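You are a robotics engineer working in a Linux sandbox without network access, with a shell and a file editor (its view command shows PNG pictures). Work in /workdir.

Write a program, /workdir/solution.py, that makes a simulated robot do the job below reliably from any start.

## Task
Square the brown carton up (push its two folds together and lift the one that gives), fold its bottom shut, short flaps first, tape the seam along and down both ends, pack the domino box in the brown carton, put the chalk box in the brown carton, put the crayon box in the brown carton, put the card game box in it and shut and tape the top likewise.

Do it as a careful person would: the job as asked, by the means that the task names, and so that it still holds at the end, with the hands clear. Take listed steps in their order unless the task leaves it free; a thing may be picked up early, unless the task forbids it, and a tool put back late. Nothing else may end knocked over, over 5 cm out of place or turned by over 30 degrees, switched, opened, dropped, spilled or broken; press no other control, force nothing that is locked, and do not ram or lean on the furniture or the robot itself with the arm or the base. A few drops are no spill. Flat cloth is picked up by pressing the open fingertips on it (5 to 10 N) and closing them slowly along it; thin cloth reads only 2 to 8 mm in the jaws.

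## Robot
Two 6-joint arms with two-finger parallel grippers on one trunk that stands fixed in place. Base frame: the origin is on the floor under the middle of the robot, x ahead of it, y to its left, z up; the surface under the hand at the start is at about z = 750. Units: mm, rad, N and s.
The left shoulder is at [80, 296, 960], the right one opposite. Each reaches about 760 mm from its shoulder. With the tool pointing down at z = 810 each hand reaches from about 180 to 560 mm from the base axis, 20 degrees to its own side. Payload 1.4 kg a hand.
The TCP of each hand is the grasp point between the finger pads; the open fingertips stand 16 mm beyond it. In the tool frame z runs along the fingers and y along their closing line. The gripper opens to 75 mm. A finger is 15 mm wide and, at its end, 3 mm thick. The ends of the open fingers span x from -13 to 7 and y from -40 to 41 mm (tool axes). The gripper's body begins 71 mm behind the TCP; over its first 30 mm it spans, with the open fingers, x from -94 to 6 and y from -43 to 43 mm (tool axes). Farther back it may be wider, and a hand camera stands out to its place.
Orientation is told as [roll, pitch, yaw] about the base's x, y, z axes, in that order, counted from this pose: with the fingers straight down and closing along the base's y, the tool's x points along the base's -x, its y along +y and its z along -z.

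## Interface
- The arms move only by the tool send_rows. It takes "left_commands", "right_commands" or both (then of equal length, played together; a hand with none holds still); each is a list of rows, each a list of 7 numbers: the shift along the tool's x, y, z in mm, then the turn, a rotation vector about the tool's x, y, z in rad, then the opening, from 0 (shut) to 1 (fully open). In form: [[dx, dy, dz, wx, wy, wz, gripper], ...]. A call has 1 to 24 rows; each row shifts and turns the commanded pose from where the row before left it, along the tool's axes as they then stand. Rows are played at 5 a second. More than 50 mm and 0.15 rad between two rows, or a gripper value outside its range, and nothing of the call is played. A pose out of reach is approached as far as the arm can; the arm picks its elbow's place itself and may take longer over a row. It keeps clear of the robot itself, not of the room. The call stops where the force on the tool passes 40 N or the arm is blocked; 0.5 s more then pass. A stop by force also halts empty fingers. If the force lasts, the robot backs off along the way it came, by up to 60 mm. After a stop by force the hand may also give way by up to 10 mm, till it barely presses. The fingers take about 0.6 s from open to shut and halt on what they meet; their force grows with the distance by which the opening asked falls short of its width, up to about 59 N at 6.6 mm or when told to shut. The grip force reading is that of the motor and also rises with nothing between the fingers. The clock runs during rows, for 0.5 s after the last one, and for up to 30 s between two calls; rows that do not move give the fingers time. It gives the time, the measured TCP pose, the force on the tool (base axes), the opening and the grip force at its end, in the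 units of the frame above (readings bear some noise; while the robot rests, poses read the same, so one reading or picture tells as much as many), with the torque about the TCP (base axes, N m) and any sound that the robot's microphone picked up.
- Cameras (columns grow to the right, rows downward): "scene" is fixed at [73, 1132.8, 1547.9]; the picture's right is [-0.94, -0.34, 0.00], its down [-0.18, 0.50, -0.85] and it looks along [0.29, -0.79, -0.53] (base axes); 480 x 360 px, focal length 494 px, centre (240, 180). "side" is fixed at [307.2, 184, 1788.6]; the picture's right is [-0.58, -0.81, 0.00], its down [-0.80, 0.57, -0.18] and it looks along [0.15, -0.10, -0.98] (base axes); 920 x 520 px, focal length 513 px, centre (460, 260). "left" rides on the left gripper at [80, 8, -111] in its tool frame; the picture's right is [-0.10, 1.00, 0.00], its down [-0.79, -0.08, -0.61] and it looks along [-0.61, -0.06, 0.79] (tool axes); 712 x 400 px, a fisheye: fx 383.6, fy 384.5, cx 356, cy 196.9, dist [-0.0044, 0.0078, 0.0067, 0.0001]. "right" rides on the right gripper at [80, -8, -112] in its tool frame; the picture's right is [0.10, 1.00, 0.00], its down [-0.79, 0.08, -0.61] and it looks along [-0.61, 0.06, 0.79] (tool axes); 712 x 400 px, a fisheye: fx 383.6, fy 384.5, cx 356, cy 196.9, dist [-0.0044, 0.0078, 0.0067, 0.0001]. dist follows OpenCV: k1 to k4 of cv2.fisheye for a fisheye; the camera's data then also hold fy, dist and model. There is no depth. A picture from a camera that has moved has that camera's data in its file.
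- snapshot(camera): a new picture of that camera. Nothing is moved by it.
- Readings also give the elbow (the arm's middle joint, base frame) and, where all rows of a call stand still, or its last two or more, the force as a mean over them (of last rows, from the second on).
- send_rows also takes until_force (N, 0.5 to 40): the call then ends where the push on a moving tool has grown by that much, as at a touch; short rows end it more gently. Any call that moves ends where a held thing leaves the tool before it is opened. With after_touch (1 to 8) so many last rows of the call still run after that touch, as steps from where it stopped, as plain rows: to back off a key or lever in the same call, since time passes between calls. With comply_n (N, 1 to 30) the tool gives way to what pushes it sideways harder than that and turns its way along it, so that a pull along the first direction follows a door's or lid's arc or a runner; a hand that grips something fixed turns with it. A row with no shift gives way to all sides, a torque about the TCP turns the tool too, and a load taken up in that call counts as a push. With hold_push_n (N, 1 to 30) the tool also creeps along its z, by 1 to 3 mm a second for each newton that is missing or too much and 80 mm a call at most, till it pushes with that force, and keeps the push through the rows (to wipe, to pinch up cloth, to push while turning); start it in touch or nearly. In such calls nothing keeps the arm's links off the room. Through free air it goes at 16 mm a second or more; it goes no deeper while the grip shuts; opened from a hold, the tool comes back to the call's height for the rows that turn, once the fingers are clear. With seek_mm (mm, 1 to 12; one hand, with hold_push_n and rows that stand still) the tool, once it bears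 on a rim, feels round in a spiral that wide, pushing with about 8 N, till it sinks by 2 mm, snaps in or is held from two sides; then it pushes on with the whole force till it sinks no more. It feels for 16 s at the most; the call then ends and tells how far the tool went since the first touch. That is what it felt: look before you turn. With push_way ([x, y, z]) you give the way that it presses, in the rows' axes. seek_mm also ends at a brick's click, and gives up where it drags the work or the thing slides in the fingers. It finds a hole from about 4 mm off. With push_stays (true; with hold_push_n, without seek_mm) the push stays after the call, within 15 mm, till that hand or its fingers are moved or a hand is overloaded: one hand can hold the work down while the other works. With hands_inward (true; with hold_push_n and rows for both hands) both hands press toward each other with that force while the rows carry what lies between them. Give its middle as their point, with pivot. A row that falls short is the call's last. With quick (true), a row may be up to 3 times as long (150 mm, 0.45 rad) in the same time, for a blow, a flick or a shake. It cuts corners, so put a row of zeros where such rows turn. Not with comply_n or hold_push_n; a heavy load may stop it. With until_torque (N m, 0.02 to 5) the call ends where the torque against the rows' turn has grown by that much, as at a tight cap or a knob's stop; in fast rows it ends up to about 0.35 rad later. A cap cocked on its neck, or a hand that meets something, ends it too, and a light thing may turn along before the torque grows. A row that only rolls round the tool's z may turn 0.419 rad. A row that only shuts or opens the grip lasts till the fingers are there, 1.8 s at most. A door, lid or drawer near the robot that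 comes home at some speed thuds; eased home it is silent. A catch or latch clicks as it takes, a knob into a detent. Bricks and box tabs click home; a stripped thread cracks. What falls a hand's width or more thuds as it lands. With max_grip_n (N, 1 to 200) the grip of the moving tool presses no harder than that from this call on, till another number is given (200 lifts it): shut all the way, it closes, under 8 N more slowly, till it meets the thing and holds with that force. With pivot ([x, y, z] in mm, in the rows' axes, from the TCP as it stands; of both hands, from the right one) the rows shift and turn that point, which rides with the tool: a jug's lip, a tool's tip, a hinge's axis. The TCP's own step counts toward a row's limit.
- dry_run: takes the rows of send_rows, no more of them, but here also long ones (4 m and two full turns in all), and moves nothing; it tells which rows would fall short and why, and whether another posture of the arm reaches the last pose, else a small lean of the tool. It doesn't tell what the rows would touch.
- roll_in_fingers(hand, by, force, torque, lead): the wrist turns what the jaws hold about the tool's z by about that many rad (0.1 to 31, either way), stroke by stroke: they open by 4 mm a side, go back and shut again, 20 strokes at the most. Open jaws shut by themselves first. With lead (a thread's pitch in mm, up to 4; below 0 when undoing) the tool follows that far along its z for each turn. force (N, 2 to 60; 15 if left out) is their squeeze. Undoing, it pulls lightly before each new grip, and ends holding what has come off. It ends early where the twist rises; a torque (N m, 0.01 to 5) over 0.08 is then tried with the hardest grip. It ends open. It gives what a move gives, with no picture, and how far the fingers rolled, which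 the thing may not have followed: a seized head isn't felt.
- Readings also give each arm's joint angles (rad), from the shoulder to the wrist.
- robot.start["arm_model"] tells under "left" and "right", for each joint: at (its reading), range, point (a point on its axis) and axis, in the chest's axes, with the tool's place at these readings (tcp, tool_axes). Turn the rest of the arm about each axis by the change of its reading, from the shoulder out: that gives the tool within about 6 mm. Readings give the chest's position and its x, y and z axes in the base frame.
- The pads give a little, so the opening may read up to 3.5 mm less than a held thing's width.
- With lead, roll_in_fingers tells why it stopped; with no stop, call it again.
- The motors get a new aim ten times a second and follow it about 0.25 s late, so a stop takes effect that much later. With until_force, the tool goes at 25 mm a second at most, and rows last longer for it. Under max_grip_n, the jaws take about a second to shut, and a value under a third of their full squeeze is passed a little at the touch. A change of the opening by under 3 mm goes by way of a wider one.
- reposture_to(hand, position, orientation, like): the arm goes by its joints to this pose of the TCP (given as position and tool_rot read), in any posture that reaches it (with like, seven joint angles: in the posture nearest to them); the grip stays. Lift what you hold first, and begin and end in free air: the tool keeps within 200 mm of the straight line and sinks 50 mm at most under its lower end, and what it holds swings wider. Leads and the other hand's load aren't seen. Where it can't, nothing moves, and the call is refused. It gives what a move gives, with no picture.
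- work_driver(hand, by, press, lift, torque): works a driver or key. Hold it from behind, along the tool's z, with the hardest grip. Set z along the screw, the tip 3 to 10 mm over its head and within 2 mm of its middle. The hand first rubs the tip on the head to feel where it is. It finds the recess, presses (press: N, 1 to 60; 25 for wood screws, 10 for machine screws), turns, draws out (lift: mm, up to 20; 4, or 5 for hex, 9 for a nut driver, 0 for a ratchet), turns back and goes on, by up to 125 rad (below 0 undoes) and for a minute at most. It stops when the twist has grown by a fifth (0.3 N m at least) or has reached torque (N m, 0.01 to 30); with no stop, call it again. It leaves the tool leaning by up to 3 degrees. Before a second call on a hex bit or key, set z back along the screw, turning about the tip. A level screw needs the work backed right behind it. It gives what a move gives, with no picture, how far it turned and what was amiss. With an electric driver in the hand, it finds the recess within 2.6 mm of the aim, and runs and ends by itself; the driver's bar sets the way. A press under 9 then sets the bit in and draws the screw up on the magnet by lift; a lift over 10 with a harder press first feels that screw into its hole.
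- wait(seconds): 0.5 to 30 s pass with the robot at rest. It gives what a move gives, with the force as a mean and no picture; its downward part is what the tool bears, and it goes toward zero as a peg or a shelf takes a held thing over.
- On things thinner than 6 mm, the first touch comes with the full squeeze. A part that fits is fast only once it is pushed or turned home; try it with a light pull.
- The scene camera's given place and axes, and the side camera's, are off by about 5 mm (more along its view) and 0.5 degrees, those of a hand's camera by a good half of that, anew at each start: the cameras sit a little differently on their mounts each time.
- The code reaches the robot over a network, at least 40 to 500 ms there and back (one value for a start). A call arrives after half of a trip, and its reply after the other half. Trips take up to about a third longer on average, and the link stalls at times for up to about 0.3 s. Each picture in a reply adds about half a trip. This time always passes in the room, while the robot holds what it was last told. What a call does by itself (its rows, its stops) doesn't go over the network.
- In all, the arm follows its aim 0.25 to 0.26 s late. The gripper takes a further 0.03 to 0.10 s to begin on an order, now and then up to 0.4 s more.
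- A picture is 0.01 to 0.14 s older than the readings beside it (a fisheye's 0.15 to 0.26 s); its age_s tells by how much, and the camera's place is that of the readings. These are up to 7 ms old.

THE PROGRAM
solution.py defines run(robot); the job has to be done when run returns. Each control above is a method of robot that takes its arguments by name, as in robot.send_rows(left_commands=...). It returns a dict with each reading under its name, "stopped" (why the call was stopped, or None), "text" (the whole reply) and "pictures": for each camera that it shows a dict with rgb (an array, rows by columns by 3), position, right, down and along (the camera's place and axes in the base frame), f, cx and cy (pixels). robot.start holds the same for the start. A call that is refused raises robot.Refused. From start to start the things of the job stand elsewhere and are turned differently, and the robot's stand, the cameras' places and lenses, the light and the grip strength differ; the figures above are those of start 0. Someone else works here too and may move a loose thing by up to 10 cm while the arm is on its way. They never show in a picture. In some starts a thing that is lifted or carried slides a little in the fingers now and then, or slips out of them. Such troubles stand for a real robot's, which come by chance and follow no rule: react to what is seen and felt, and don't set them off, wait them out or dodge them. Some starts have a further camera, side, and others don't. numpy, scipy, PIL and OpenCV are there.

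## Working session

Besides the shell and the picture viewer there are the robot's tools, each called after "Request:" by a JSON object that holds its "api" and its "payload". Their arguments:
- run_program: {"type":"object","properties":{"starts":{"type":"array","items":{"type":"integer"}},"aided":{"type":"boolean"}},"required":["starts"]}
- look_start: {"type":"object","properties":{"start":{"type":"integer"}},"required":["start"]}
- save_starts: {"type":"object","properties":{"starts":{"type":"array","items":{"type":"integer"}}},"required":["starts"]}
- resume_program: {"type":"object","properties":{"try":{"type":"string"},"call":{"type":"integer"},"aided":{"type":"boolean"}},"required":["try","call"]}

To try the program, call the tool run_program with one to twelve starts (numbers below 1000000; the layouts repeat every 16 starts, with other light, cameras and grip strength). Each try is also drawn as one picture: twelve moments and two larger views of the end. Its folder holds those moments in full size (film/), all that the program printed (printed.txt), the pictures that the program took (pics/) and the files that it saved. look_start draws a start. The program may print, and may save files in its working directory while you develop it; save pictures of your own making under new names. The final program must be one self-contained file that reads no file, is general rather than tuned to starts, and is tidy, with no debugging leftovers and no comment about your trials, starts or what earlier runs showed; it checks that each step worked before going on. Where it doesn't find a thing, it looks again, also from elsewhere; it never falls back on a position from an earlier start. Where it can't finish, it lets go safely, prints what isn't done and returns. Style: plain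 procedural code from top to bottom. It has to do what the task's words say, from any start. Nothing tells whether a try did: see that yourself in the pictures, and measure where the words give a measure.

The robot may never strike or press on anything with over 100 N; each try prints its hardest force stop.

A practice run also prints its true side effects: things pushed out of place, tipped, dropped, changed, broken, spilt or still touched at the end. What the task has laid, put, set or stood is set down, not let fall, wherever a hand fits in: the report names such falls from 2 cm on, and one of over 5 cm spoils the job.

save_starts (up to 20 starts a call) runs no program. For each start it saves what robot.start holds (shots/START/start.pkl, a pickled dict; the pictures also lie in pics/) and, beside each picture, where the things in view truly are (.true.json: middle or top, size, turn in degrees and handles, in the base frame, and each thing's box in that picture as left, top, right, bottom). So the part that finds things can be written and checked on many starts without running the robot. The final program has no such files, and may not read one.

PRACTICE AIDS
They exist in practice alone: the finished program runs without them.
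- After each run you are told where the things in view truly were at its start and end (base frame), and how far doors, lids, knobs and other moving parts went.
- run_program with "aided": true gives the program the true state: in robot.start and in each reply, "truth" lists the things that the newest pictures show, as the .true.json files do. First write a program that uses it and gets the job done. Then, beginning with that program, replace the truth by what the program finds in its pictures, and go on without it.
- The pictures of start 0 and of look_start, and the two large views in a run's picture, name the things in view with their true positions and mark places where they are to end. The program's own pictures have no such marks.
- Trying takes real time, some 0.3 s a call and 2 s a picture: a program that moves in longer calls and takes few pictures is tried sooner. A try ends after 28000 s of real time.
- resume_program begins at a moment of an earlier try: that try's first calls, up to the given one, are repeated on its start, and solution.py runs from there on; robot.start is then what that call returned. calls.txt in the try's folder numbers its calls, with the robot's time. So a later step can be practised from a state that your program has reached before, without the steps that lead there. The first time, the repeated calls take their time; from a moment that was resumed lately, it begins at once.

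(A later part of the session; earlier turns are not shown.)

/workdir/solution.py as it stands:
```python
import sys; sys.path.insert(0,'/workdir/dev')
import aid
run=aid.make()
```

```bash
cd /workdir && cat dev/steps.py | cut -c1-260
```

```text
from lib import *
BZ=759.
def flat_pose(b):
    t=b.truth['brown carton inside']; Rc=Rz(radians(t['yaw']+90)); c=np.array(t['top'])+Rc@V(45,-70,0); c[2]=BZ
    return c,Rc
def both(b,l,r,**kw):
    return b.play({'left':l,'right':r},**kw)
def jboth(b,l,r,**kw):
    n=max(len(b.jpath('left',*l)),len(b.jpath('right',*r)))
    return b.play({'left':b.jpath('left',*l,n=n),'right':b.jpath('right',*r,n=n)},step=45,ang=0.145,**kw)
def arc(t): return V(0,-140*cos(radians(t)),140*sin(radians(t)))
def open_up(b,c,Rc,shift,push=30,lt=39,rt=6):
    ey=Rc[:,1]; A=c+ey*170; B=c-ey*30
    Rl=Rc@frame((0,-sin(radians(lt)),-cos(radians(lt))),x=(-1,0,0))
    Rr=lambda k:Rc@frame((0.05+0.35*k,np.tan(radians(rt)),-1),x=(-1,0,0))
    L=lambda p,F=Z:(tip(Rl,p),Rl,0,Rc@np.array(F,float)); Rt=lambda p,k=0,F=Z:(tip(Rr(k),p),Rr(k),0,Rc@np.array(F,float))
    C=B+Rc@arc(0)
    jboth(b,L(A+ey*18+UP*70)[:3],Rt(C-ey*18+UP*70)[:3],quiet=True)
    both(b,[L(A+ey*18+UP*12)],[Rt(C-ey*18+UP*12)],step=20,quiet=True)
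    both(b,[L(A+ey*18-UP*4)],[Rt(C-ey*18-UP*3)],step=4,quiet=True)
    both(b,[L(A+ey*2+UP*3,(0,-3,-2))],[Rt(C-ey*2+UP*4,0,(0,3,0))],step=6,hold=1)
    pl=b.pose('left')[0]-L(A+UP*3)[0]; pr=b.pose('right')[0]-Rt(C+UP*4)[0]
    A=A+ey*(pl@ey); B=B+ey*(pr@ey); C=B+Rc@arc(0)
    both(b,[L(A+UP*3,(0,-push,-2))],[Rt(C+UP*4,0,(0,push,0))],step=12,hold=1); b.state()
    l=[];r=[]
    for th,f in ((3,push),(9,push),(15,min(push,22)),(22,min(push,16)),(30,11),(45,7),(60,5),(75,4),(90,3)):
        d=unit(V(0,200,0)-arc(th)); s=ey*shift*max(0,th-22)/68
        l.append(L(A+s+UP*3,(0,-f*d[1],-2))); r.append(Rt(B+s+Rc@arc(th)+UP*(4-th/8),min(1,th/70),f*d))
        if th in(3,9,22,90):
            both(b,l,r,step=8 if th<10 else 14,hold=1,quiet=th!=9); b.state(); l=[];r=[]
    A=A+s;B=B+s
    both(b,[L(A+UP*3,(0,0,-2))]*4,[Rt(B+Rc@arc(th)-UP*8-ey*e,1) for th,e in((70,0),(50,5),(35,15),(25,30))],step=16,hold=1,quiet=True); b.state()
    b.mem.update(A=A,B=B,Rc=Rc)
def over_fold(b,most):
    A,B,Rc=b.mem['A'],b.mem['B'],b.mem['Rc']; ey=Rc[:,1]
    R=Rc@frame((0.25,0.58,-1),x=(-1,0,0)); w=40
    def Rt(th,F=Z,up=0,back=0):
        lead=B+Rc@arc(th)+UP*(7+up)+ey*(36-back)
        return (tip(R,lead-R[:,1]*(w/2+1.5)),R,w/75,Rc@np.array(F,float))
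    pl,Rl=b.des['left'][:2]; L=lambda f,out=0:(pl+ey*out+UP*out*0.8,Rl,0,Rc@V(0,-f,-2*(out==0)))
    th0=b.T()['brown carton left wall']['now']
    b.play({'right':[(b.des['right'][0]+UP*70,),Rt(th0,up=40,back=15)]},quiet=True)
    b.play({'right':[Rt(th0,up=3,back=15),Rt(th0,up=3)]},step=12,hold=1); b.state()
    both(b,[L(2),L(3),L(3)],[Rt((th0+80)/2,(0,2,0),2),Rt(80,(0,3,-1)),Rt(95,(0,3,-6))],step=12,hold=1); b.state()
    both(b,[L(0,90)],[Rt(95,(0,2,-6))],step=20,hold=1); b.state()
    for m in most:
        b.play({'right':[Rt(th,(0,1.5,-6)) for th in np.linspace(100,m,4)]},step=12,hold=1); b.state()
        b.play({'right':[Rt(th,(0,0,-f)) for th,f in ((m-15,5),((m+90)/2,4),(95,3))]+[Rt(85,up=8,back=12),Rt(70,up=25,back=25)]},step=12,hold=2); b.state()
        if m!=most[-1]:
            b.play({'right':[Rt(80,up=8,back=25),Rt(80,(0,2,-5),back=10),Rt(95,(0,3,-7))]},step=12,hold=1); b.state()
def clamp(c,Rc,half,h,F=0,al=40,ph=30,w=45,cam=1):
    s=1 if h=='left' else -1
    z=V(sin(radians(al)),-s*cos(radians(al)),0); x=V(-cos(radians(al)),-s*sin(radians(al)),0)*cam
    R=Rc@Ry(radians(ph))@frame(z,x=x)
    return (c+Rc@V(0,s*half,0)-R[:,2]*16-R[:,0]*4*cam,R,w/75,Rc@V(0,-s*F,0))
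def tip_over(b,c,Rc,size,hold,to,F=6):
    """c centre, size (along x, y, z) as it stands, hold: grip point from the centre; to: (x,y) of the centre after"""
    half=size[1]/2
    def P(c,R,out=0,F=0,up=0): return [clamp(c+R@hold+UP*up,R,half+out,h,F) for h in BASE]
    def mv(way,**kw): return both(b,[w[0] for w in way],[w[1] for w in way],**kw)
    jboth(b,*[w[:3] for w in P(c,Rc,45,up=50)],quiet=True)
    mv([P(c,Rc,20)],step=20,quiet=True)
    mv([P(c,Rc,0,1),P(c,Rc,0,F)],step=6,hold=1); b.state()
    way=[]
    for k in np.linspace(0,1,11):
        R=slerp(Rc,np.eye(3),k)@Ry(k*pi/2); cc=c+(V(*to,0)-c)*k; cc[2]=BZ+12+np.abs(R[2])@size/2
        way.append(P(cc,R,0,F))
    mv(way[:6],step=25,hold=1,quiet=True); b.state()
    mv(way[6:],step=25,hold=1); b.state()
    cc=cc-UP*14
    mv([P(cc,R,0,F),P(cc,R,0,1)],step=5,hold=1); b.state()
    mv([P(cc,R,40)],step=12,hold=1,quiet=True); b.state()
    mv([P(cc,R,90,up=40)],quiet=True)
def parts(b):
    for k,t in b.T().items():
        if k.startswith('brown carton') and ('wall' in k or k in('brown carton','brown carton inside')): print('      ',k[12:],t.get('centre'),t.get('top'),t.get('yaw'),t.get('tilt'))
def cpose(b):
    """true centre and axes (bottom->top, right->left, front->back) of the carton"""
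    T=b.T(); g=lambda n:np.array(T['brown carton '+n]['centre']) if 'brown carton '+n in T else None
    P=[];Q=[]; w=[T['brown carton '+k]['now'] for k in('left wall','right wall') if 'brown carton '+k in T]+[180-T['brown carton back wall']['now'] for _ in[0] if 'brown carton back wall' in T]
    if not w: return None
    th=radians(w[0]); e=V(0,-cos(th),sin(th))
    M={'left wall':V(0,101.7,0),'right wall':V(0,-101.7,0),'back wall':e*70+UP*1.7}
    for k,p in list(M.items())+[('front wall',-e*70-UP*1.7)]:
        if k in M and g(k) is not None: P.append(p);Q.append(g(k))
        for end,s in(('bottom',-1),('top',1)):
            n=k[:-4]+end+' flap'
            if g(n) is not None:
                a=radians(T['brown carton '+n]['now']); nrm={'l':-np.cross(V(1,0,0),-e),'r':np.cross(V(1,0,0),-e),'b':-UP,'f':UP}[k[0]]
                P.append(p+V(s*((47 if k[0] in 'lr' else 50.5)+35.5*cos(a)),0,0)+nrm*35.5*sin(a));Q.append(g(n))
    if 'brown carton' in T: P.append(-e*70-UP*1.7);Q.append(np.array(T['brown carton']['centre']))
    P=np.array(P);Q=np.array(Q)
    if len(P)<3: return None
    R=Rot.align_vectors(Q-Q.mean(0),P-P.mean(0))[0].as_matrix()
    return Q.mean(0)-R@P.mean(0),R,w[0]
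def crep(b,c=None,R=None):
    o=cpose(b)
    if o is None: print('     carton ?'); return
    s=f'     carton {o[0].round(0)} th {o[2]:.0f}'
    s+=f' err {(o[0]-c).round(0)} {np.degrees(Rot.from_matrix(o[1]@R.T).as_rotvec()).round(0)}' if c is not None else f' top {o[1][:,0].round(2)} long {degrees(atan2(o[1][1,1],o[1][0,1])):.0f}'
    T=b.T(); g=lambda n:(f"{T['brown carton '+n]['now']:.0f}" if 'brown carton '+n in T else '?')
    print(s,'bot',*[g(k+' bottom flap') for k in('left','right','front','back')],'top',*[g(k+' top flap') for k in('left','right','front','back')],flush=True)
def standing(b):
    """centre (z: hinge of the upper short flaps), long axis to the left, direction of the short walls (away from robot)"""
    c,R,th=cpose(b); e=unit(R[:,1]*V(1,1,0)); w=R@V(0,-cos(radians(th)),sin(radians(th)))
    if e[1]<0: e=-e
    w=unit(w*V(1,1,0)); w=w if np.cross(w,e)[2]>0 else -w
    return c+UP*47,e,w
def on_short(c,e,w,h,phi,lean,r=50,off=0,F=0):
    s=1 if h=='left' else -1; n=-s*np.cross(UP,w); a=radians(phi)
    nrm=-n*cos(a)+UP*sin(a)
    p=c+s*e*101.7+(UP*cos(a)+n*sin(a))*r+nrm*(2+off)
    R=frame(n*sin(radians(lean))-UP*cos(radians(lean)),x=-n-UP*0.5)
    return (p-R[:,2]*16+R[:,0]*np.interp(phi,[30,80],[10,-4]),R,0,-nrm*F)
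def mv2(b,way,**kw): return both(b,[w[0] for w in way],[w[1] for w in way],**kw)
def on_long(c,e,w,h,phi,lean=50,r=52,off=0,F=0,g=0):
    s=1 if h=='left' else -1; n=-s*np.cross(e,UP); a=radians(phi)
    nrm=-n*cos(a)+UP*sin(a)
    p=c+UP*3.5+s*w*71.7+(UP*cos(a)+n*sin(a))*r+nrm*(3+off)
    R=frame(-s*e*sin(radians(lean))-UP*cos(radians(lean)),x=s*e-UP)
    return (p-R[:,2]*16-R[:,0]*5,R,0,-nrm*F)
def fold_long(b,c,e,w,dwell=6):
    P=lambda *a,**k:[on_long(c,e,w,h,*a,**k) for h in BASE]
    out=[(p+s*e*110+UP*20,R,g,F) for (p,R,g,F),s in zip(P(0,off=30),(1,-1))]
    mv2(b,[out,P(0,off=30)],quiet=True)
    for phi,F in ((10,3),(22,6),(35,8),(50,9),(65,10),(80,10),(92,11)):
        mv2(b,[[on_long(c,e,w,h,phi,r=60,off=np.interp(phi,[0,60],[4,0]),F=F) for h in BASE]],step=10,hold=1); crep(b)
    b.wait(dwell); crep(b)
    mv2(b,[P(70,F=2),P(45,off=5),P(25,off=10)],step=15,hold=2,quiet=True); crep(b)
    mv2(b,[[(p+s*e*130+UP*10,R,g,F) for (p,R,g,F),s in zip(P(25,off=10),(1,-1))]],quiet=True)
def astride(c,e,at,up=0,F=0,lean=55,g=1):
    R=frame(-e*sin(radians(lean))-UP*cos(radians(lean)),x=e-UP)
    return (c+e*at+UP*(5.2+up)-R[:,2]*16-R[:,0]*7,R,g,V(0,0,-F))
def gun_true(b):
    g=b.truth['red tape gun']; G=Rz(radians(g['yaw'])); r=np.array(g['centre'])+G@V(141,-50,0); r[2]=786
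    return r,G
def turn_gun(b,roller,G,psi):
    hub=roller+G@HUB; g0=grip_in_gun(0,0)
    at=lambda a,dz=0: tool_of(hub-Rz(radians(a))@G@HUB+UP*dz,Rz(radians(a))@G,g0)
    b.jgo('right',*at(0,100),g=0.7,quiet=True)
    b.go('right',*at(0),step=20,hold=2,quiet=True); b.grip('right',0,hold=1)
    b.play({'right':[at(0,30)]+[at(psi*k/3,30) for k in(1,2,3)]},step=15,quiet=True)
    b.go('right',*at(psi),step=8,hold=2,quiet=True); b.grip('right',0.7,hold=1,quiet=True); b.by('right',(0,0,90),quiet=True)
    return hub-Rz(radians(psi+4))@G@HUB,Rz(radians(psi+4))@G
def take_gun(b,roller,G,beta):
    g1=grip_in_gun(beta,1); g1=(Rz(radians(-4))@(g1[0]-V(-195,32,0))+V(-195,32,0),Rz(radians(-4))@g1[1])
    p,R=tool_of(roller,G,g1)
    b.jgo('right',p-R[:,2]*90,R,g=0.7,quiet=True); b.go('right',p-UP*3,R,step=15,hold=2,quiet=True); b.grip('right',0,hold=1)
    hold_gun(g1); b.by('right',(0,0,120),step=20,hold=1,quiet=True); b.mem['grip']=g1; gunrep(b,g1)
    return g1
def on_flap(hinge,n,phi,lean,r=55,skew=0,off=0,F=0):
    a=radians(phi); nrm=-n*cos(a)+UP*sin(a)
    p=hinge+(UP*cos(a)+n*sin(a))*r+nrm*(2+off)
    R=frame(Rz(radians(skew))@n*sin(radians(lean))-UP*cos(radians(lean)),x=-n-UP*0.5)
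    return (p-R[:,2]*16+R[:,0]*np.interp(phi,[30,80],[10,-4]),R,0,-nrm*F)
def fold_long(b,c,e,dwell=10,r=55):
    w=np.cross(e,UP)
    P=lambda phi,**k:[on_flap(c+UP*3.5+s*w*71.7,-s*w,phi,np.interp(phi,[0,45,90],[54,52,50]),r,20*(s>0),**k) for s in(1,-1)]
    jboth(b,*[x[:3] for x in P(0,off=45)],quiet=True)
    for phi,F in ((5,2),(20,6),(35,8),(50,9),(65,10),(80,10),(92,11)):
        mv2(b,[P(phi,F=F)],step=10,hold=1); crep(b)
    b.wait(dwell); crep(b)
    mv2(b,[P(70,F=2),P(50,off=5),P(35,off=20)],step=15,hold=2,quiet=True); crep(b)
def yaw_to(b,c,e,c1,e1,at=30,lean=45):
    def P(c,e,up=0,g=0):
        R=frame(-e*sin(radians(lean))-UP*cos(radians(lean)),x=e-UP)
        return (c+np.cross(e,UP)*71.7+e*at+UP*(48+up),R,g,Z)
    b.jgo('left',*P(c,e,65)[:2],g=0.8,quiet=True)
    b.play({'left':[P(c,e,0,0.8)]},step=20,hold=1,quiet=True); b.grip('left',0,hold=1); crep(b)
    a0,a1=[degrees(atan2(v[1],v[0])) for v in(e,e1)]
    b.play({'left':[P(c+(c1-c)*k,az(a0+(a1-a0)*k),3*(k<1)) for k in np.linspace(0,1,9)]},step=15,ang=0.1,hold=2); crep(b)
    b.grip('left',0.6,hold=1,quiet=True); b.play({'left':[P(c1,e1,65,0.6)]},quiet=True); crep(b)
def park(h): return fk(h,V(-0.15 if h=='left' else 0.15,-0.05,1.6,0.9,0,0))
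def beside(c,e,at,up=0,F=Z,lean=48,side=52,turn=-45):
    d=Rz(radians(turn))@-e
    R=frame(d*sin(radians(lean))-UP*cos(radians(lean)),x=-d-UP)
    return (c+e*at+np.cross(e,UP)*side+UP*(5.2+up)-R[:,2]*16-R[:,0]*7,R,0,np.array(F,float))
```

View /workdir/runs/040_start5/film.png

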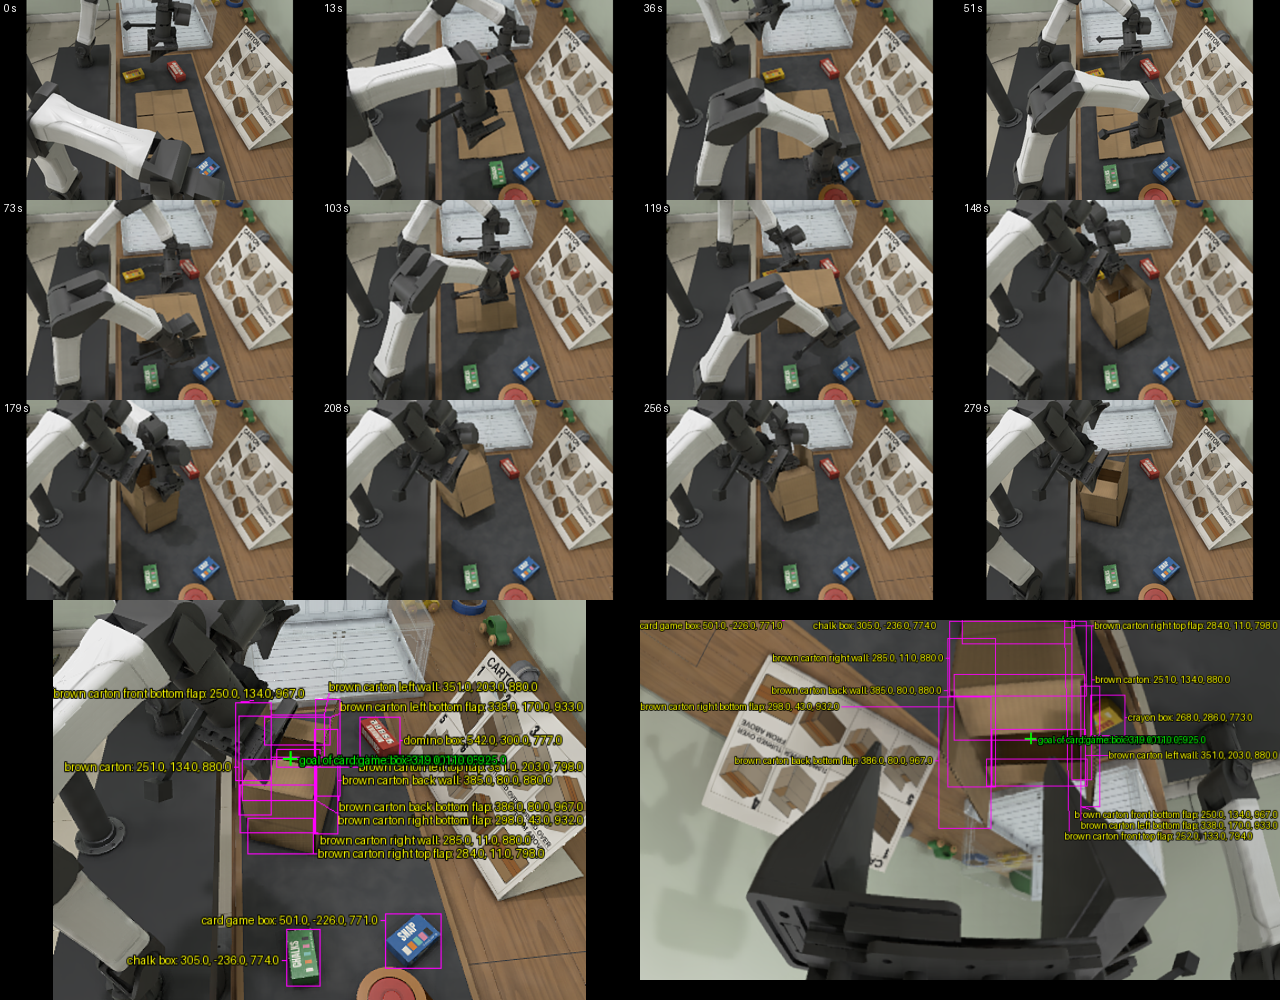

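```bash
cd /workdir && grep -l 'on_short\|on_flap' dev/s*.py; for f in $(grep -l 'on_short' dev/s[0-9]*.py); do echo == $f; cat $f | cut -c1-240; done; for r in 016 017 018 019 020 021 022; do echo == $r; grep -h carton runs/${r}_start14/printed.txt | tail -14 | cut -c1-110; done | tail -80
```

```text
dev/s6.py
dev/steps.py
== 016
== 017
== 018
== 019
== 020
== 021
     carton [395.   5. 833.] th 89 err [4. 0. 1.] [ 0. -0.  2.] bot 0 -0 ? 0 top 1 -0 0 0
     carton [394.   5. 841.] th 89 err [ 3. -0. -3.] [-0.  1.  2.] bot 0 -0 ? 0 top 1 -0 0 0
     carton [390.   4. 858.] th 87 err [ 1.  0. -8.] [-2.  1.  2.] bot 0 -0 ? 0 top 1 -0 ? 0
     carton [389.   3. 875.] th 87 err [  1.  -0. -10.] [-2. -1.  2.] bot 0 -0 ? 0 top 1 -0 ? 0
     carton [389.   2. 885.] th 86 err [  2.  -1. -14.] [-1. -4.  3.] bot 0 -0 ? 0 top 1 -0 ? 0
     carton [387.   1. 895.] th 85 err [  2.  -1. -14.] [-2. -7.  4.] bot 0 -0 ? 0 top 1 -0 1 0
     carton [386.  -0. 893.] th 85 err [  2.  -2. -19.] [ -1. -17.   4.] bot 0 -0 ? 0 top 1 -0 ? 0
     carton [384.  -3. 886.] th 86 err [  1.  -4. -25.] [  1. -28.   3.] bot 0 -0 ? 0 top 1 -0 ? 0
     carton [394.  -3. 901.] th 62 err [13. -4. -3.] [ -5. -47.  18.] bot 0 -0 ? 0 top 1 -0 4 0
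     carton [378.  -4. 890.] th 56 err [-2. -4. -2.] [ -5. -64.  14.] bot 0 -0 ? ? top 0 -0 4 0
== 022
     carton [393.   6. 833.] th 89 err [2. 1. 1.] [ 0. -0.  1.] bot 0 -0 0 0 top 1 -0 0 ?
     carton [391.   4. 865.] th 86 err [-0. -0. -8.] [-2.  0.  3.] bot 0 -0 0 0 top 1 -0 ? ?
     carton [390.   3. 885.] th 85 err [ -0.   0. -10.] [-2. -1.  4.] bot 0 -0 0 0 top 1 -0 ? ?
     carton [388.   2. 899.] th 84 err [-2. -0. -9.] [-3. -3.  4.] bot 0 -0 0 0 top 1 -0 ? 0
     carton [388.   1. 904.] th 84 err [-2. -1. -8.] [-2. -4.  5.] bot 0 -0 0 0 top 1 -0 ? 0
     carton [390.  -0. 902.] th 84 err [ 0. -1. -5.] [ -1. -10.   5.] bot 0 -0 0 0 top 1 -0 ? 0
     carton [395.  -2. 894.] th 84 err [ 5. -2.  3.] [  1. -19.   4.] bot 0 -0 0 0 top 1 -0 ? 0
     carton [404.  -1. 896.] th 85 err [14. -1. 18.] [  1. -17.   5.] bot 0 -0 0 0 top 1 -0 3 ?
     carton [455.   3. 880.] th 84 err [65.  3.  3.] [-0.  0.  5.] bot 0 -0 0 ? top 1 -0 1 ?
     carton [455.   3. 880.] th 84 top [-0. -0. -1.] long 95 bot 0 -0 0 ? top 1 -0 1 ?
```

```bash
cd /workdir && for r in 023 024 025 026 027 028 029; do echo == $r; grep -h 'carton' runs/${r}_start14/printed.txt | tail -22 | cut -c6-110; done | head -120; cat dev/s6.py dev/s7.py | cut -c1-220; ls runs/025_start14
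```

```text
== 023
carton [393.   6. 833.] th 89 err [2. 1. 1.] [ 0. -0.  1.] bot 0 -0 0 0 top 1 -0 0 ?
carton [393.   5. 861.] th 88 err [ 2. -0. -4.] [-1.  1.  2.] bot 0 -0 0 0 top 1 -0 ? ?
carton [390.   5. 884.] th 86 err [-1.  0. -9.] [-2.  1.  3.] bot 0 -0 0 0 top 1 -0 ? ?
carton [388.   3. 902.] th 84 err [ -3.   0. -13.] [-4.  1.  4.] bot 0 -0 0 0 top 1 -0 ? 0
carton [387.   3. 917.] th 83 err [ -3.   0. -11.] [-4.  0.  5.] bot 0 -0 0 0 top 1 -0 ? 0
carton [385.   1. 920.] th 83 err [ -5.  -1. -12.] [-5.  0.  6.] bot 0 -0 0 0 top 1 -0 ? 0
carton [384.  -0. 916.] th 83 err [ -6.  -1. -10.] [-5.  0.  8.] bot 0 -0 0 0 top 1 -0 ? 0
carton [383.  -2. 902.] th 83 err [-7. -2. -9.] [-5.  0. 10.] bot 0 -0 0 0 top 1 -0 ? 0
carton [384.  -3. 881.] th 80 err [-6. -3.  3.] [-0.  0. 10.] bot 0 -0 0 0 top 1 -0 ? ?
carton [383.  -3. 880.] th 80 err [-7. -3.  3.] [ 0. -0.  9.] bot 0 -0 0 0 top 1 -0 ? ?
carton [383.  -3. 880.] th 80 top [ 0.  0. -1.] long 99 bot 0 -0 0 0 top 1 -0 ? ?
== 024
carton [386.  -3. 880.] th 81 top [-0. -0. -1.] long 99 bot 38 36 -4 -3 top 1 -0 -0 ?
carton [394.  -6. 880.] th 85 top [-0. -0. -1.] long 99 bot 63 64 -5 -5 top 1 -0 ? 9
carton [394.  -6. 880.] th 85 top [-0. -0. -1.] long 99 bot 63 64 -5 -5 top 1 -0 ? 9
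carton [387.  -5. 880.] th 86 top [-0. -0. -1.] long 99 bot 31 32 -2 -2 top 1 -0 ? 1
carton [387.  -5. 880.] th 86 top [-0. -0. -1.] long 99 bot 31 32 -2 -2 top 1 -0 ? 1
carton [393.  -5. 880.] th 87 top [-0.  0. -1.] long 99 bot 96 100 -2 -2 top 1 -0 -0 ?
carton [390.  -6. 880.] th 87 top [-0. -0. -1.] long 99 bot 49 50 -2 -2 top 1 -0 2 ?
carton [390.  -6. 880.] th 87 top [-0. -0. -1.] long 99 bot 49 50 -2 -2 top 1 -0 2 ?
== 025
carton [384.  -3. 880.] th 81 top [ 0. -0. -1.] long 99 bot 38 37 -4 -4 top 1 -0 ? 1
carton [392.  -9. 880.] th 87 top [-0. -0. -1.] long 99 bot 137 142 -1 -1 top 1 -0 ? 7
carton [392. -10. 880.] th 87 top [-0. -0. -1.] long 99 bot 71 74 -1 -1 top 1 -0 ? 5
carton [392.  -8. 880.] th 87 top [-0. -0. -1.] long 99 bot 144 149 -1 -1 top 1 -0 1 ?
carton [392.  -8. 880.] th 87 top [-0.  0. -1.] long 99 bot 145 150 -1 -1 top 1 -0 1 ?
carton [392.  -8. 880.] th 87 top [ 0.  0. -1.] long 99 bot 95 96 -1 -1 top 1 -0 ? 5
carton [392.  -8. 880.] th 87 top [-0. -0. -1.] long 99 bot 153 156 -2 -1 top 1 -0 1 ?
carton [392.  -7. 880.] th 87 top [-0.  0. -1.] long 99 bot 99 100 -2 -1 top 1 -0 ? 4
carton [392.  -7. 880.] th 87 top [-0.  0. -1.] long 99 bot 99 100 -2 -1 top 1 -0 ? 4
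carton [392.  -7. 880.] th 87 top [-0.  0. -1.] long 99 bot 99 100 -2 -1 top 1 -0 ? 4
== 026
carton [397. -11. 880.] th 87 top [-0. -0. -1.] long 97 bot 90 93 28 28 top ? -0 -1 6
carton [410. -10. 879.] th 87 top [-0.01 -0.   -1.  ] long 97 bot 90 93 37 74 top 1 ? -8 16
carton [410. -10. 879.] th 87 top [-0.01  0.   -1.  ] long 97 bot 90 93 37 76 top 1 ? -8 16
carton [413.  -9. 887.] th 88 top [-0.12 -0.02 -0.99] long 97 bot 90 92 19 41 top ? -0 -1 6
carton [399. -14. 880.] th 87 top [-0. -0. -1.] long 98 bot 90 92 19 39 top 1 -0 0 ?
carton [394. -14. 881.] th 87 top [ 0.  0. -1.] long 100 bot 90 92 17 39 top 1 ? 1 ?
carton [391. -14. 880.] th 87 top [-0. -0. -1.] long 100 bot 93 92 15 72 top 1 ? 3 4
carton [391. -14. 880.] th 87 top [-0. -0. -1.] long 100 bot 93 92 15 72 top 1 ? 3 4
== 027
carton [392.  -7. 880.] th 87 top [-0.  0. -1.] long 99 bot 99 100 -2 -1 top 1 -0 ? 4
carton [393. -12. 880.] th 87 top [ 0.  0. -1.] long 99 bot 90 93 14 14 top 1 ? 1 4
carton [393. -11. 880.] th 87 top [-0. -0. -1.] long 99 bot 90 93 20 22 top 1 ? 1 4
carton [393. -11. 880.] th 87 top [-0. -0. -1.] long 99 bot 90 93 46 41 top ? -0 1 4
carton [393. -11. 880.] th 87 top [-0. -0. -1.] long 99 bot 90 93 50 40 top ? -0 0 4
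carton [393. -11. 880.] th 87 top [-0. -0. -1.] long 99 bot 90 93 65 38 top ? -0 0 4
carton [381. -13. 880.] th 87 top [ 0.  0. -1.] long 99 bot 90 93 90 39 top ? -0 10 -4
carton [381. -13. 880.] th 87 top [ 0.01  0.   -1.  ] long 99 bot 90 93 90 40 top 1 ? 10 -4
carton [381. -13. 880.] th 87 top [ 0.01  0.   -1.  ] long 99 bot 90 93 90 40 top 1 ? 10 -4
carton [391. -12. 880.] th 87 top [-0. -0. -1.] long 99 bot 90 93 53 21 top ? -0 2 1
carton [391. -12. 880.] th 87 top [-0. -0. -1.] long 99 bot 90 93 53 21 top 1 -0 2 ?
carton [391. -12. 880.] th 87 top [-0. -0. -1.] long 99 bot 90 93 53 21 top 1 -0 2 ?
carton [394. -11. 880.] th 87 top [ 0. -0. -1.] long 99 bot 90 93 56 21 top 1 ? -0 3
carton [401.  -9. 880.] th 87 top [-0.  0. -1.] long 98 bot 97 93 53 21 top 1 ? -2 7
carton [403.  -9. 880.] th 87 top [-0. -0. -1.] long 98 bot 97 93 50 21 top 1 ? -4 8
carton [404. -10. 880.] th 87 top [-0.  0. -1.] long 98 bot 94 93 43 21 top 1 ? -0 2
carton [404. -10. 880.] th 87 top [-0.  0. -1.] long 98 bot 94 93 43 21 top 1 ? -0 2
== 028
carton [392.  -7. 880.] th 87 top [-0.  0. -1.] long 99 bot 99 100 -2 -1 top 1 -0 ? 4
carton [393. -14. 880.] th 87 top [ 0. -0. -1.] long 99 bot 90 93 12 10 top 1 ? 1 4
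carton [393. -13. 880.] th 87 top [-0. -0. -1.] long 99 bot 90 93 19 20 top 1 ? 1 4
carton [393. -13. 880.] th 87 top [-0. -0. -1.] long 99 bot 90 93 40 40 top 1 ? 1 4
carton [393. -13. 880.] th 87 top [-0.  0. -1.] long 99 bot 90 93 45 41 top 1 ? 1 4
carton [393. -13. 880.] th 87 top [-0.  0. -1.] long 99 bot 90 93 58 43 top 1 ? 1 4
carton [393. -13. 880.] th 87 top [ 0.  0. -1.] long 99 bot 90 93 72 42 top 1 ? 1 4
carton [387. -14. 880.] th 87 top [ 0.  0. -1.] long 99 bot 90 93 90 43 top 1 ? 5 -0
carton [387. -14. 880.] th 87 top [ 0.  0. -1.] long 99 bot 90 93 90 43 top 1 ? 5 -0
carton [391. -13. 880.] th 87 top [ 0. -0. -1.] long 99 bot 90 93 53 23 top ? -0 2 2
carton [391. -13. 880.] th 87 top [ 0. -0. -1.] long 99 bot 90 93 53 23 top 1 -0 2 ?
carton [391. -13. 880.] th 87 top [ 0. -0. -1.] long 99 bot 90 93 53 23 top 1 -0 2 ?
carton [395. -13. 880.] th 87 top [-0. -0. -1.] long 99 bot 90 93 62 23 top 1 ? 0 4
carton [396. -12. 880.] th 87 top [-0.  0. -1.] long 99 bot 90 93 85 23 top 1 ? -0 5
carton [396. -12. 880.] th 87 top [-0. -0. -1.] long 99 bot 90 93 90 23 top 1 ? -0 5
carton [395. -12. 880.] th 87 top [ 0. -0. -1.] long 99 bot 90 93 90 23 top 1 ? -0 5
carton [395. -12. 880.] th 87 top [ 0. -0. -1.] long 99 bot 90 93 90 23 top 1 ? -0 5
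== 029
carton [391.  -8. 881.] th 87 top [ 0.01  0.   -1.  ] long 99 bot 98 99 -1 2 top 1 -0 ? 4
carton [384. -11. 883.] th 87 top [ 0.03 -0.01 -1.  ] long 155 bot 98 98 -1 1 top 1 -0 ? 4
carton [387. -12. 880.] th 87 top [ 0.  0. -1.] long 155 bot 97 97 -1 1 top 1 ? 1 4
carton [387. -12. 880.] th 87 top [-0. -0. -1.] long 156 bot 97 97 4 4 top ? -0 1 4
carton [387. -12. 880.] th 87 top [-0. -0. -1.] long 156 bot 93 95 19 20 top ? -0 1 4
carton [388. -12. 880.] th 87 top [-0. -0. -1.] long 156 bot 93 95 38 40 top ? -0 1 4
carton [388. -12. 880.] th 87 top [-0.  0. -1.] long 155 bot 93 95 57 56 top 1 ? 0 4
carton [386. -16. 880.] th 87 top [-0.  0. -1.] long 156 bot 93 94 88 77 top ? -0 4 1
carton [387. -14. 880.] th 87 top [-0. -0. -1.] long 156 bot 93 93 90 90 top 1 ? 2 2
carton [387. -13. 880.] th 87 top [-0.  0. -1.] long 156 bot 93 93 90 90 top 1 ? 1 3
carton [387. -13. 880.] th 87 top [ 0. -0. -1.] long 155 bot 93 93 90 90 top 1 ? 1 3
carton [387. -13. 880.] th 87 top [-0.  0. -1.] long 156 bot 93 93 53 53 top ? -0 1 3
carton [387. -13. 880.] th 87 top [-0.  0. -1.] long 156 bot 93 93 53 53 top ? -0 1 3
from steps import *
import itertools
def m(h,p,R): return ik(h,p,R)[1]
for hz in(927,857):
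  print('hinge',hz)
  for cx,cy in((390,-10),(370,-10),(370,-50),(400,30)):
    row=[]
    for a in(125,135,145,155,165):
        c=V(cx,cy,hz); e=az(a); w=np.cross(e,UP); top=c+UP*5.3
        best=(-9,)
        for beta in(0,15,30):
            g1=grip_in_gun(beta,1)
            pts=[(-140,-55,80),(-116,0,80),(-120,42,78),(-86,12,76),(-20,12,62),(40,12,50),(95,12,40),(130,20,38),(116,-55,38),(116,-55,52)]
            mm=min(m('right',*tool_of(top+e*s+UP*z,gun_axes(e,p),g1)) for s,z,p in pts)
            best=max(best,(round(mm,2),beta))
        # short flaps, smallest skew with margin .15
        sk=[]
        for h,s in(('left',1),('right',-1)):
            ok=[k for k in range(-70,71,10) if min(m(h,*on_flap(c+s*e*101.7,-s*e,phi,lean,55,k)[:2]) for phi,lean in((0,55),(45,45),(90,33),(140,28)))>0.15]
            sk.append(min(ok,key=abs) if ok else None)
        lk=[]
        for h,s in(('left',1),('right',-1)):
            ok=[k for k in range(-70,71,10) if min(m(h,*on_flap(c+s*w*71.7,-s*w,phi,lean,55,k)[:2]) for phi,lean in((0,54),(45,52),(90,50)))>0.15]
            lk.append(min(ok,key=abs) if ok else None)
        row.append(f'{a}: tape{best[0]:.2f}/{best[1]} S{sk} L{lk}')
    print((cx,cy),*row,sep='\n    ')
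from cam import *
import pickle
ims=[]
for s in range(16):
    st=pickle.load(open(f'/workdir/shots/{s}/start.pkl','rb'))
    for cn in('scene',):
      for h in BASE:
        c=Cam(st['pictures'][cn]); p=np.array(st[h+'_position']); R=rpy(*st[h+'_tool_rot'])
        d=unit(p-c.p); uv=c.proj(p+R@V(0,0,-200))[0]
        if uv[1]>5 and 20<uv[0]<460: ims.append((abs(d@R[:,1])/np.linalg.norm(p-c.p),s,h,c,p,R))
ims.sort(key=lambda x:-x[0]); out=[]
for sc,s,h,c,p,R in ims[:3]:
    xs=np.arange(-130,130,0.45); zs=np.arange(-260,40,0.45); X,Zz=np.meshgrid(xs,zs)
    uv=c.proj(p+np.column_stack([X.ravel(),0*X.ravel(),Zz.ravel()])@R.T).reshape(*X.shape,2).astype(np.float32)
    im=cv2.remap(c.rgb,uv[...,0],uv[...,1],cv2.INTER_CUBIC)
    for x in range(-100,130,50): im[:,int((x+130)/.45)]=(255,255,0) if x else (255,0,0)
    for z in range(-250,40,50): im[int((z+260)/.45)]=(255,255,0) if z else (255,0,0)
    cv2.circle(im,(int(210/.45),int(149/.45)),4,(0,255,0),-1); out.append(im); print(s,h,sc)
Image.fromarray(np.hstack(out)).save('/workdir/v/a.png')
calls.txt
film
film.png
log.pkl
pics
printed.txt
solution.py
```

```bash
cd /workdir && cat runs/025_start14/solution.py | cut -c1-200; cat runs/025_start14/printed.txt | cut -c1-170 | head -30; cat runs/029_start14/solution.py | cut -c1-200
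```

```text
import sys; sys.path.insert(0,'/workdir/dev')
from steps import *
def main(b):
    c,e,w=V(383,-3,927),az(99),az(-0.5)
    def P(*a,**k): return [on_short(c,e,w,h,*a,**k) for h in BASE]
    def mv(way,**kw): return both(b,[w[0] for w in way],[w[1] for w in way],**kw)
    jboth(b,*[w[:3] for w in P(0,55,off=45)],quiet=True)
    mv([P(0,55,off=5),P(20,52,r=55,F=2),P(45,45,r=55,F=4)],step=12,hold=1); crep(b)
    up=[P(70,38,r=55,F=5),P(90,33,r=55,F=5),P(110,30,r=55,F=5)]
    dn=[P(110,30),P(90,33),P(70,38),P(45,45,off=5)]
    for t,F in((0,4),(8,4),(0,10)):
        mv(up+[P(125,28,r=55,F=4),P(140,28,r=55,F=F)],step=12,hold=1); crep(b)
        if t: b.wait(t); crep(b)
        if F==10: b.snap('scene')
        mv(dn,step=15,hold=2,quiet=True); crep(b)
    b.wait(10); crep(b)
    b.wait(20); crep(b)
run=wrap_run(main,('023_start14',35))
[38 t=80.0]  l p=(365,87,970) d=(-2,12,-4) dr=(2,1,1) F=(0.3,-5.9,-3.8) w=0.0 | r p=(401,-92,972) d=(2,-11,-2) dr=(-2,-0,-1) F=(-0.1,5.5,-3.6) w=0.0 
     carton [384.  -3. 880.] th 81 top [ 0. -0. -1.] long 99 bot 38 37 -4 -4 top 1 -0 ? 1
[39 t=82.8]  l p=(375,68,909) d=(8,3,7) dr=(0,-2,1) F=(-0.7,1.2,-5.7) w=0.0 | r p=(402,-78,906) d=(2,-7,4) dr=(-1,-0,-1) F=(0.1,-1.1,-4.8) w=0.0 
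     carton [392.  -9. 880.] th 87 top [-0. -0. -1.] long 99 bot 137 142 -1 -1 top 1 -0 ? 7
     carton [392. -10. 880.] th 87 top [-0. -0. -1.] long 99 bot 71 74 -1 -1 top 1 -0 ? 5
[41 t=88.8]  l p=(367,67,900) d=(-0,3,-2) dr=(1,0,0) F=(-0.2,2.4,-2.0) w=0.0 | r p=(396,-77,896) d=(-4,-7,-7) dr=(-2,1,-0) F=(0.2,-2.2,-1.1) w=0.0 
     carton [392.  -8. 880.] th 87 top [-0. -0. -1.] long 99 bot 144 149 -1 -1 top 1 -0 1 ?
[42 t=97.4] wait l p=(367,68,900) d=(-0,3,-2) dr=(1,0,0) F=(-0.2,2.4,-1.9) w=0.0 | r p=(395,-78,895) d=(-4,-7,-7) dr=(-2,2,-0) F=(0.1,-2.2,-0.8) w=0.0 
     carton [392.  -8. 880.] th 87 top [-0.  0. -1.] long 99 bot 145 150 -1 -1 top 1 -0 1 ?
     carton [392.  -8. 880.] th 87 top [ 0.  0. -1.] long 99 bot 95 96 -1 -1 top 1 -0 ? 5
[44 t=104.1]  l p=(364,76,897) d=(-3,12,-5) dr=(4,1,1) F=(-0.1,5.1,-6.1) w=0.0 | r p=(391,-87,893) d=(-8,-16,-9) dr=(-5,2,-0) F=(0.2,-4.6,-4.7) w=0.0 
     carton [392.  -8. 880.] th 87 top [-0. -0. -1.] long 99 bot 153 156 -2 -1 top 1 -0 1 ?
[45] snap ('scene',)
     carton [392.  -7. 880.] th 87 top [-0.  0. -1.] long 99 bot 99 100 -2 -1 top 1 -0 ? 4
[47 t=118.2] wait l p=(367,82,971) d=(-0,-0,-3) dr=(0,-0,0) F=(-0.7,1.0,1.6) w=0.0 | r p=(399,-89,971) d=(0,-0,-3) dr=(-0,0,-0) F=(-0.3,-0.6,1.1) w=0.0 
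     carton [392.  -7. 880.] th 87 top [-0.  0. -1.] long 99 bot 99 100 -2 -1 top 1 -0 ? 4
[48 t=138.8] wait l p=(367,83,971) d=(-0,0,-3) dr=(0,-0,0) F=(-0.7,0.9,1.5) w=0.0 | r p=(399,-89,971) d=(-0,-1,-3) dr=(-0,0,-0) F=(-0.3,-0.5,1.1) w=0.0 
     carton [392.  -7. 880.] th 87 top [-0.  0. -1.] long 99 bot 99 100 -2 -1 top 1 -0 ? 4
import sys; sys.path.insert(0,'/workdir/dev')
from steps import *
def main(b):
    c,e,w=V(392,-7,927),az(98.5),az(6)
    b.play({h:[on_short(c,e,w,h,0,50,off=40)] for h in BASE},quiet=True); b.jgo('right',*park('right'),quiet=True)
    c1,e1=V(390,-10,927),az(155)
    yaw_to(b,c,e,c1,e1)
    c,e,w=standing(b)if cpose(b) else (c1,e1,w)
    if abs(e@e1)<0.9: c,e=c1,e1
    fold_long(b,c,e)
    b.snap('scene'); crep(b)
run=wrap_run(main,('025_start14',48))
```

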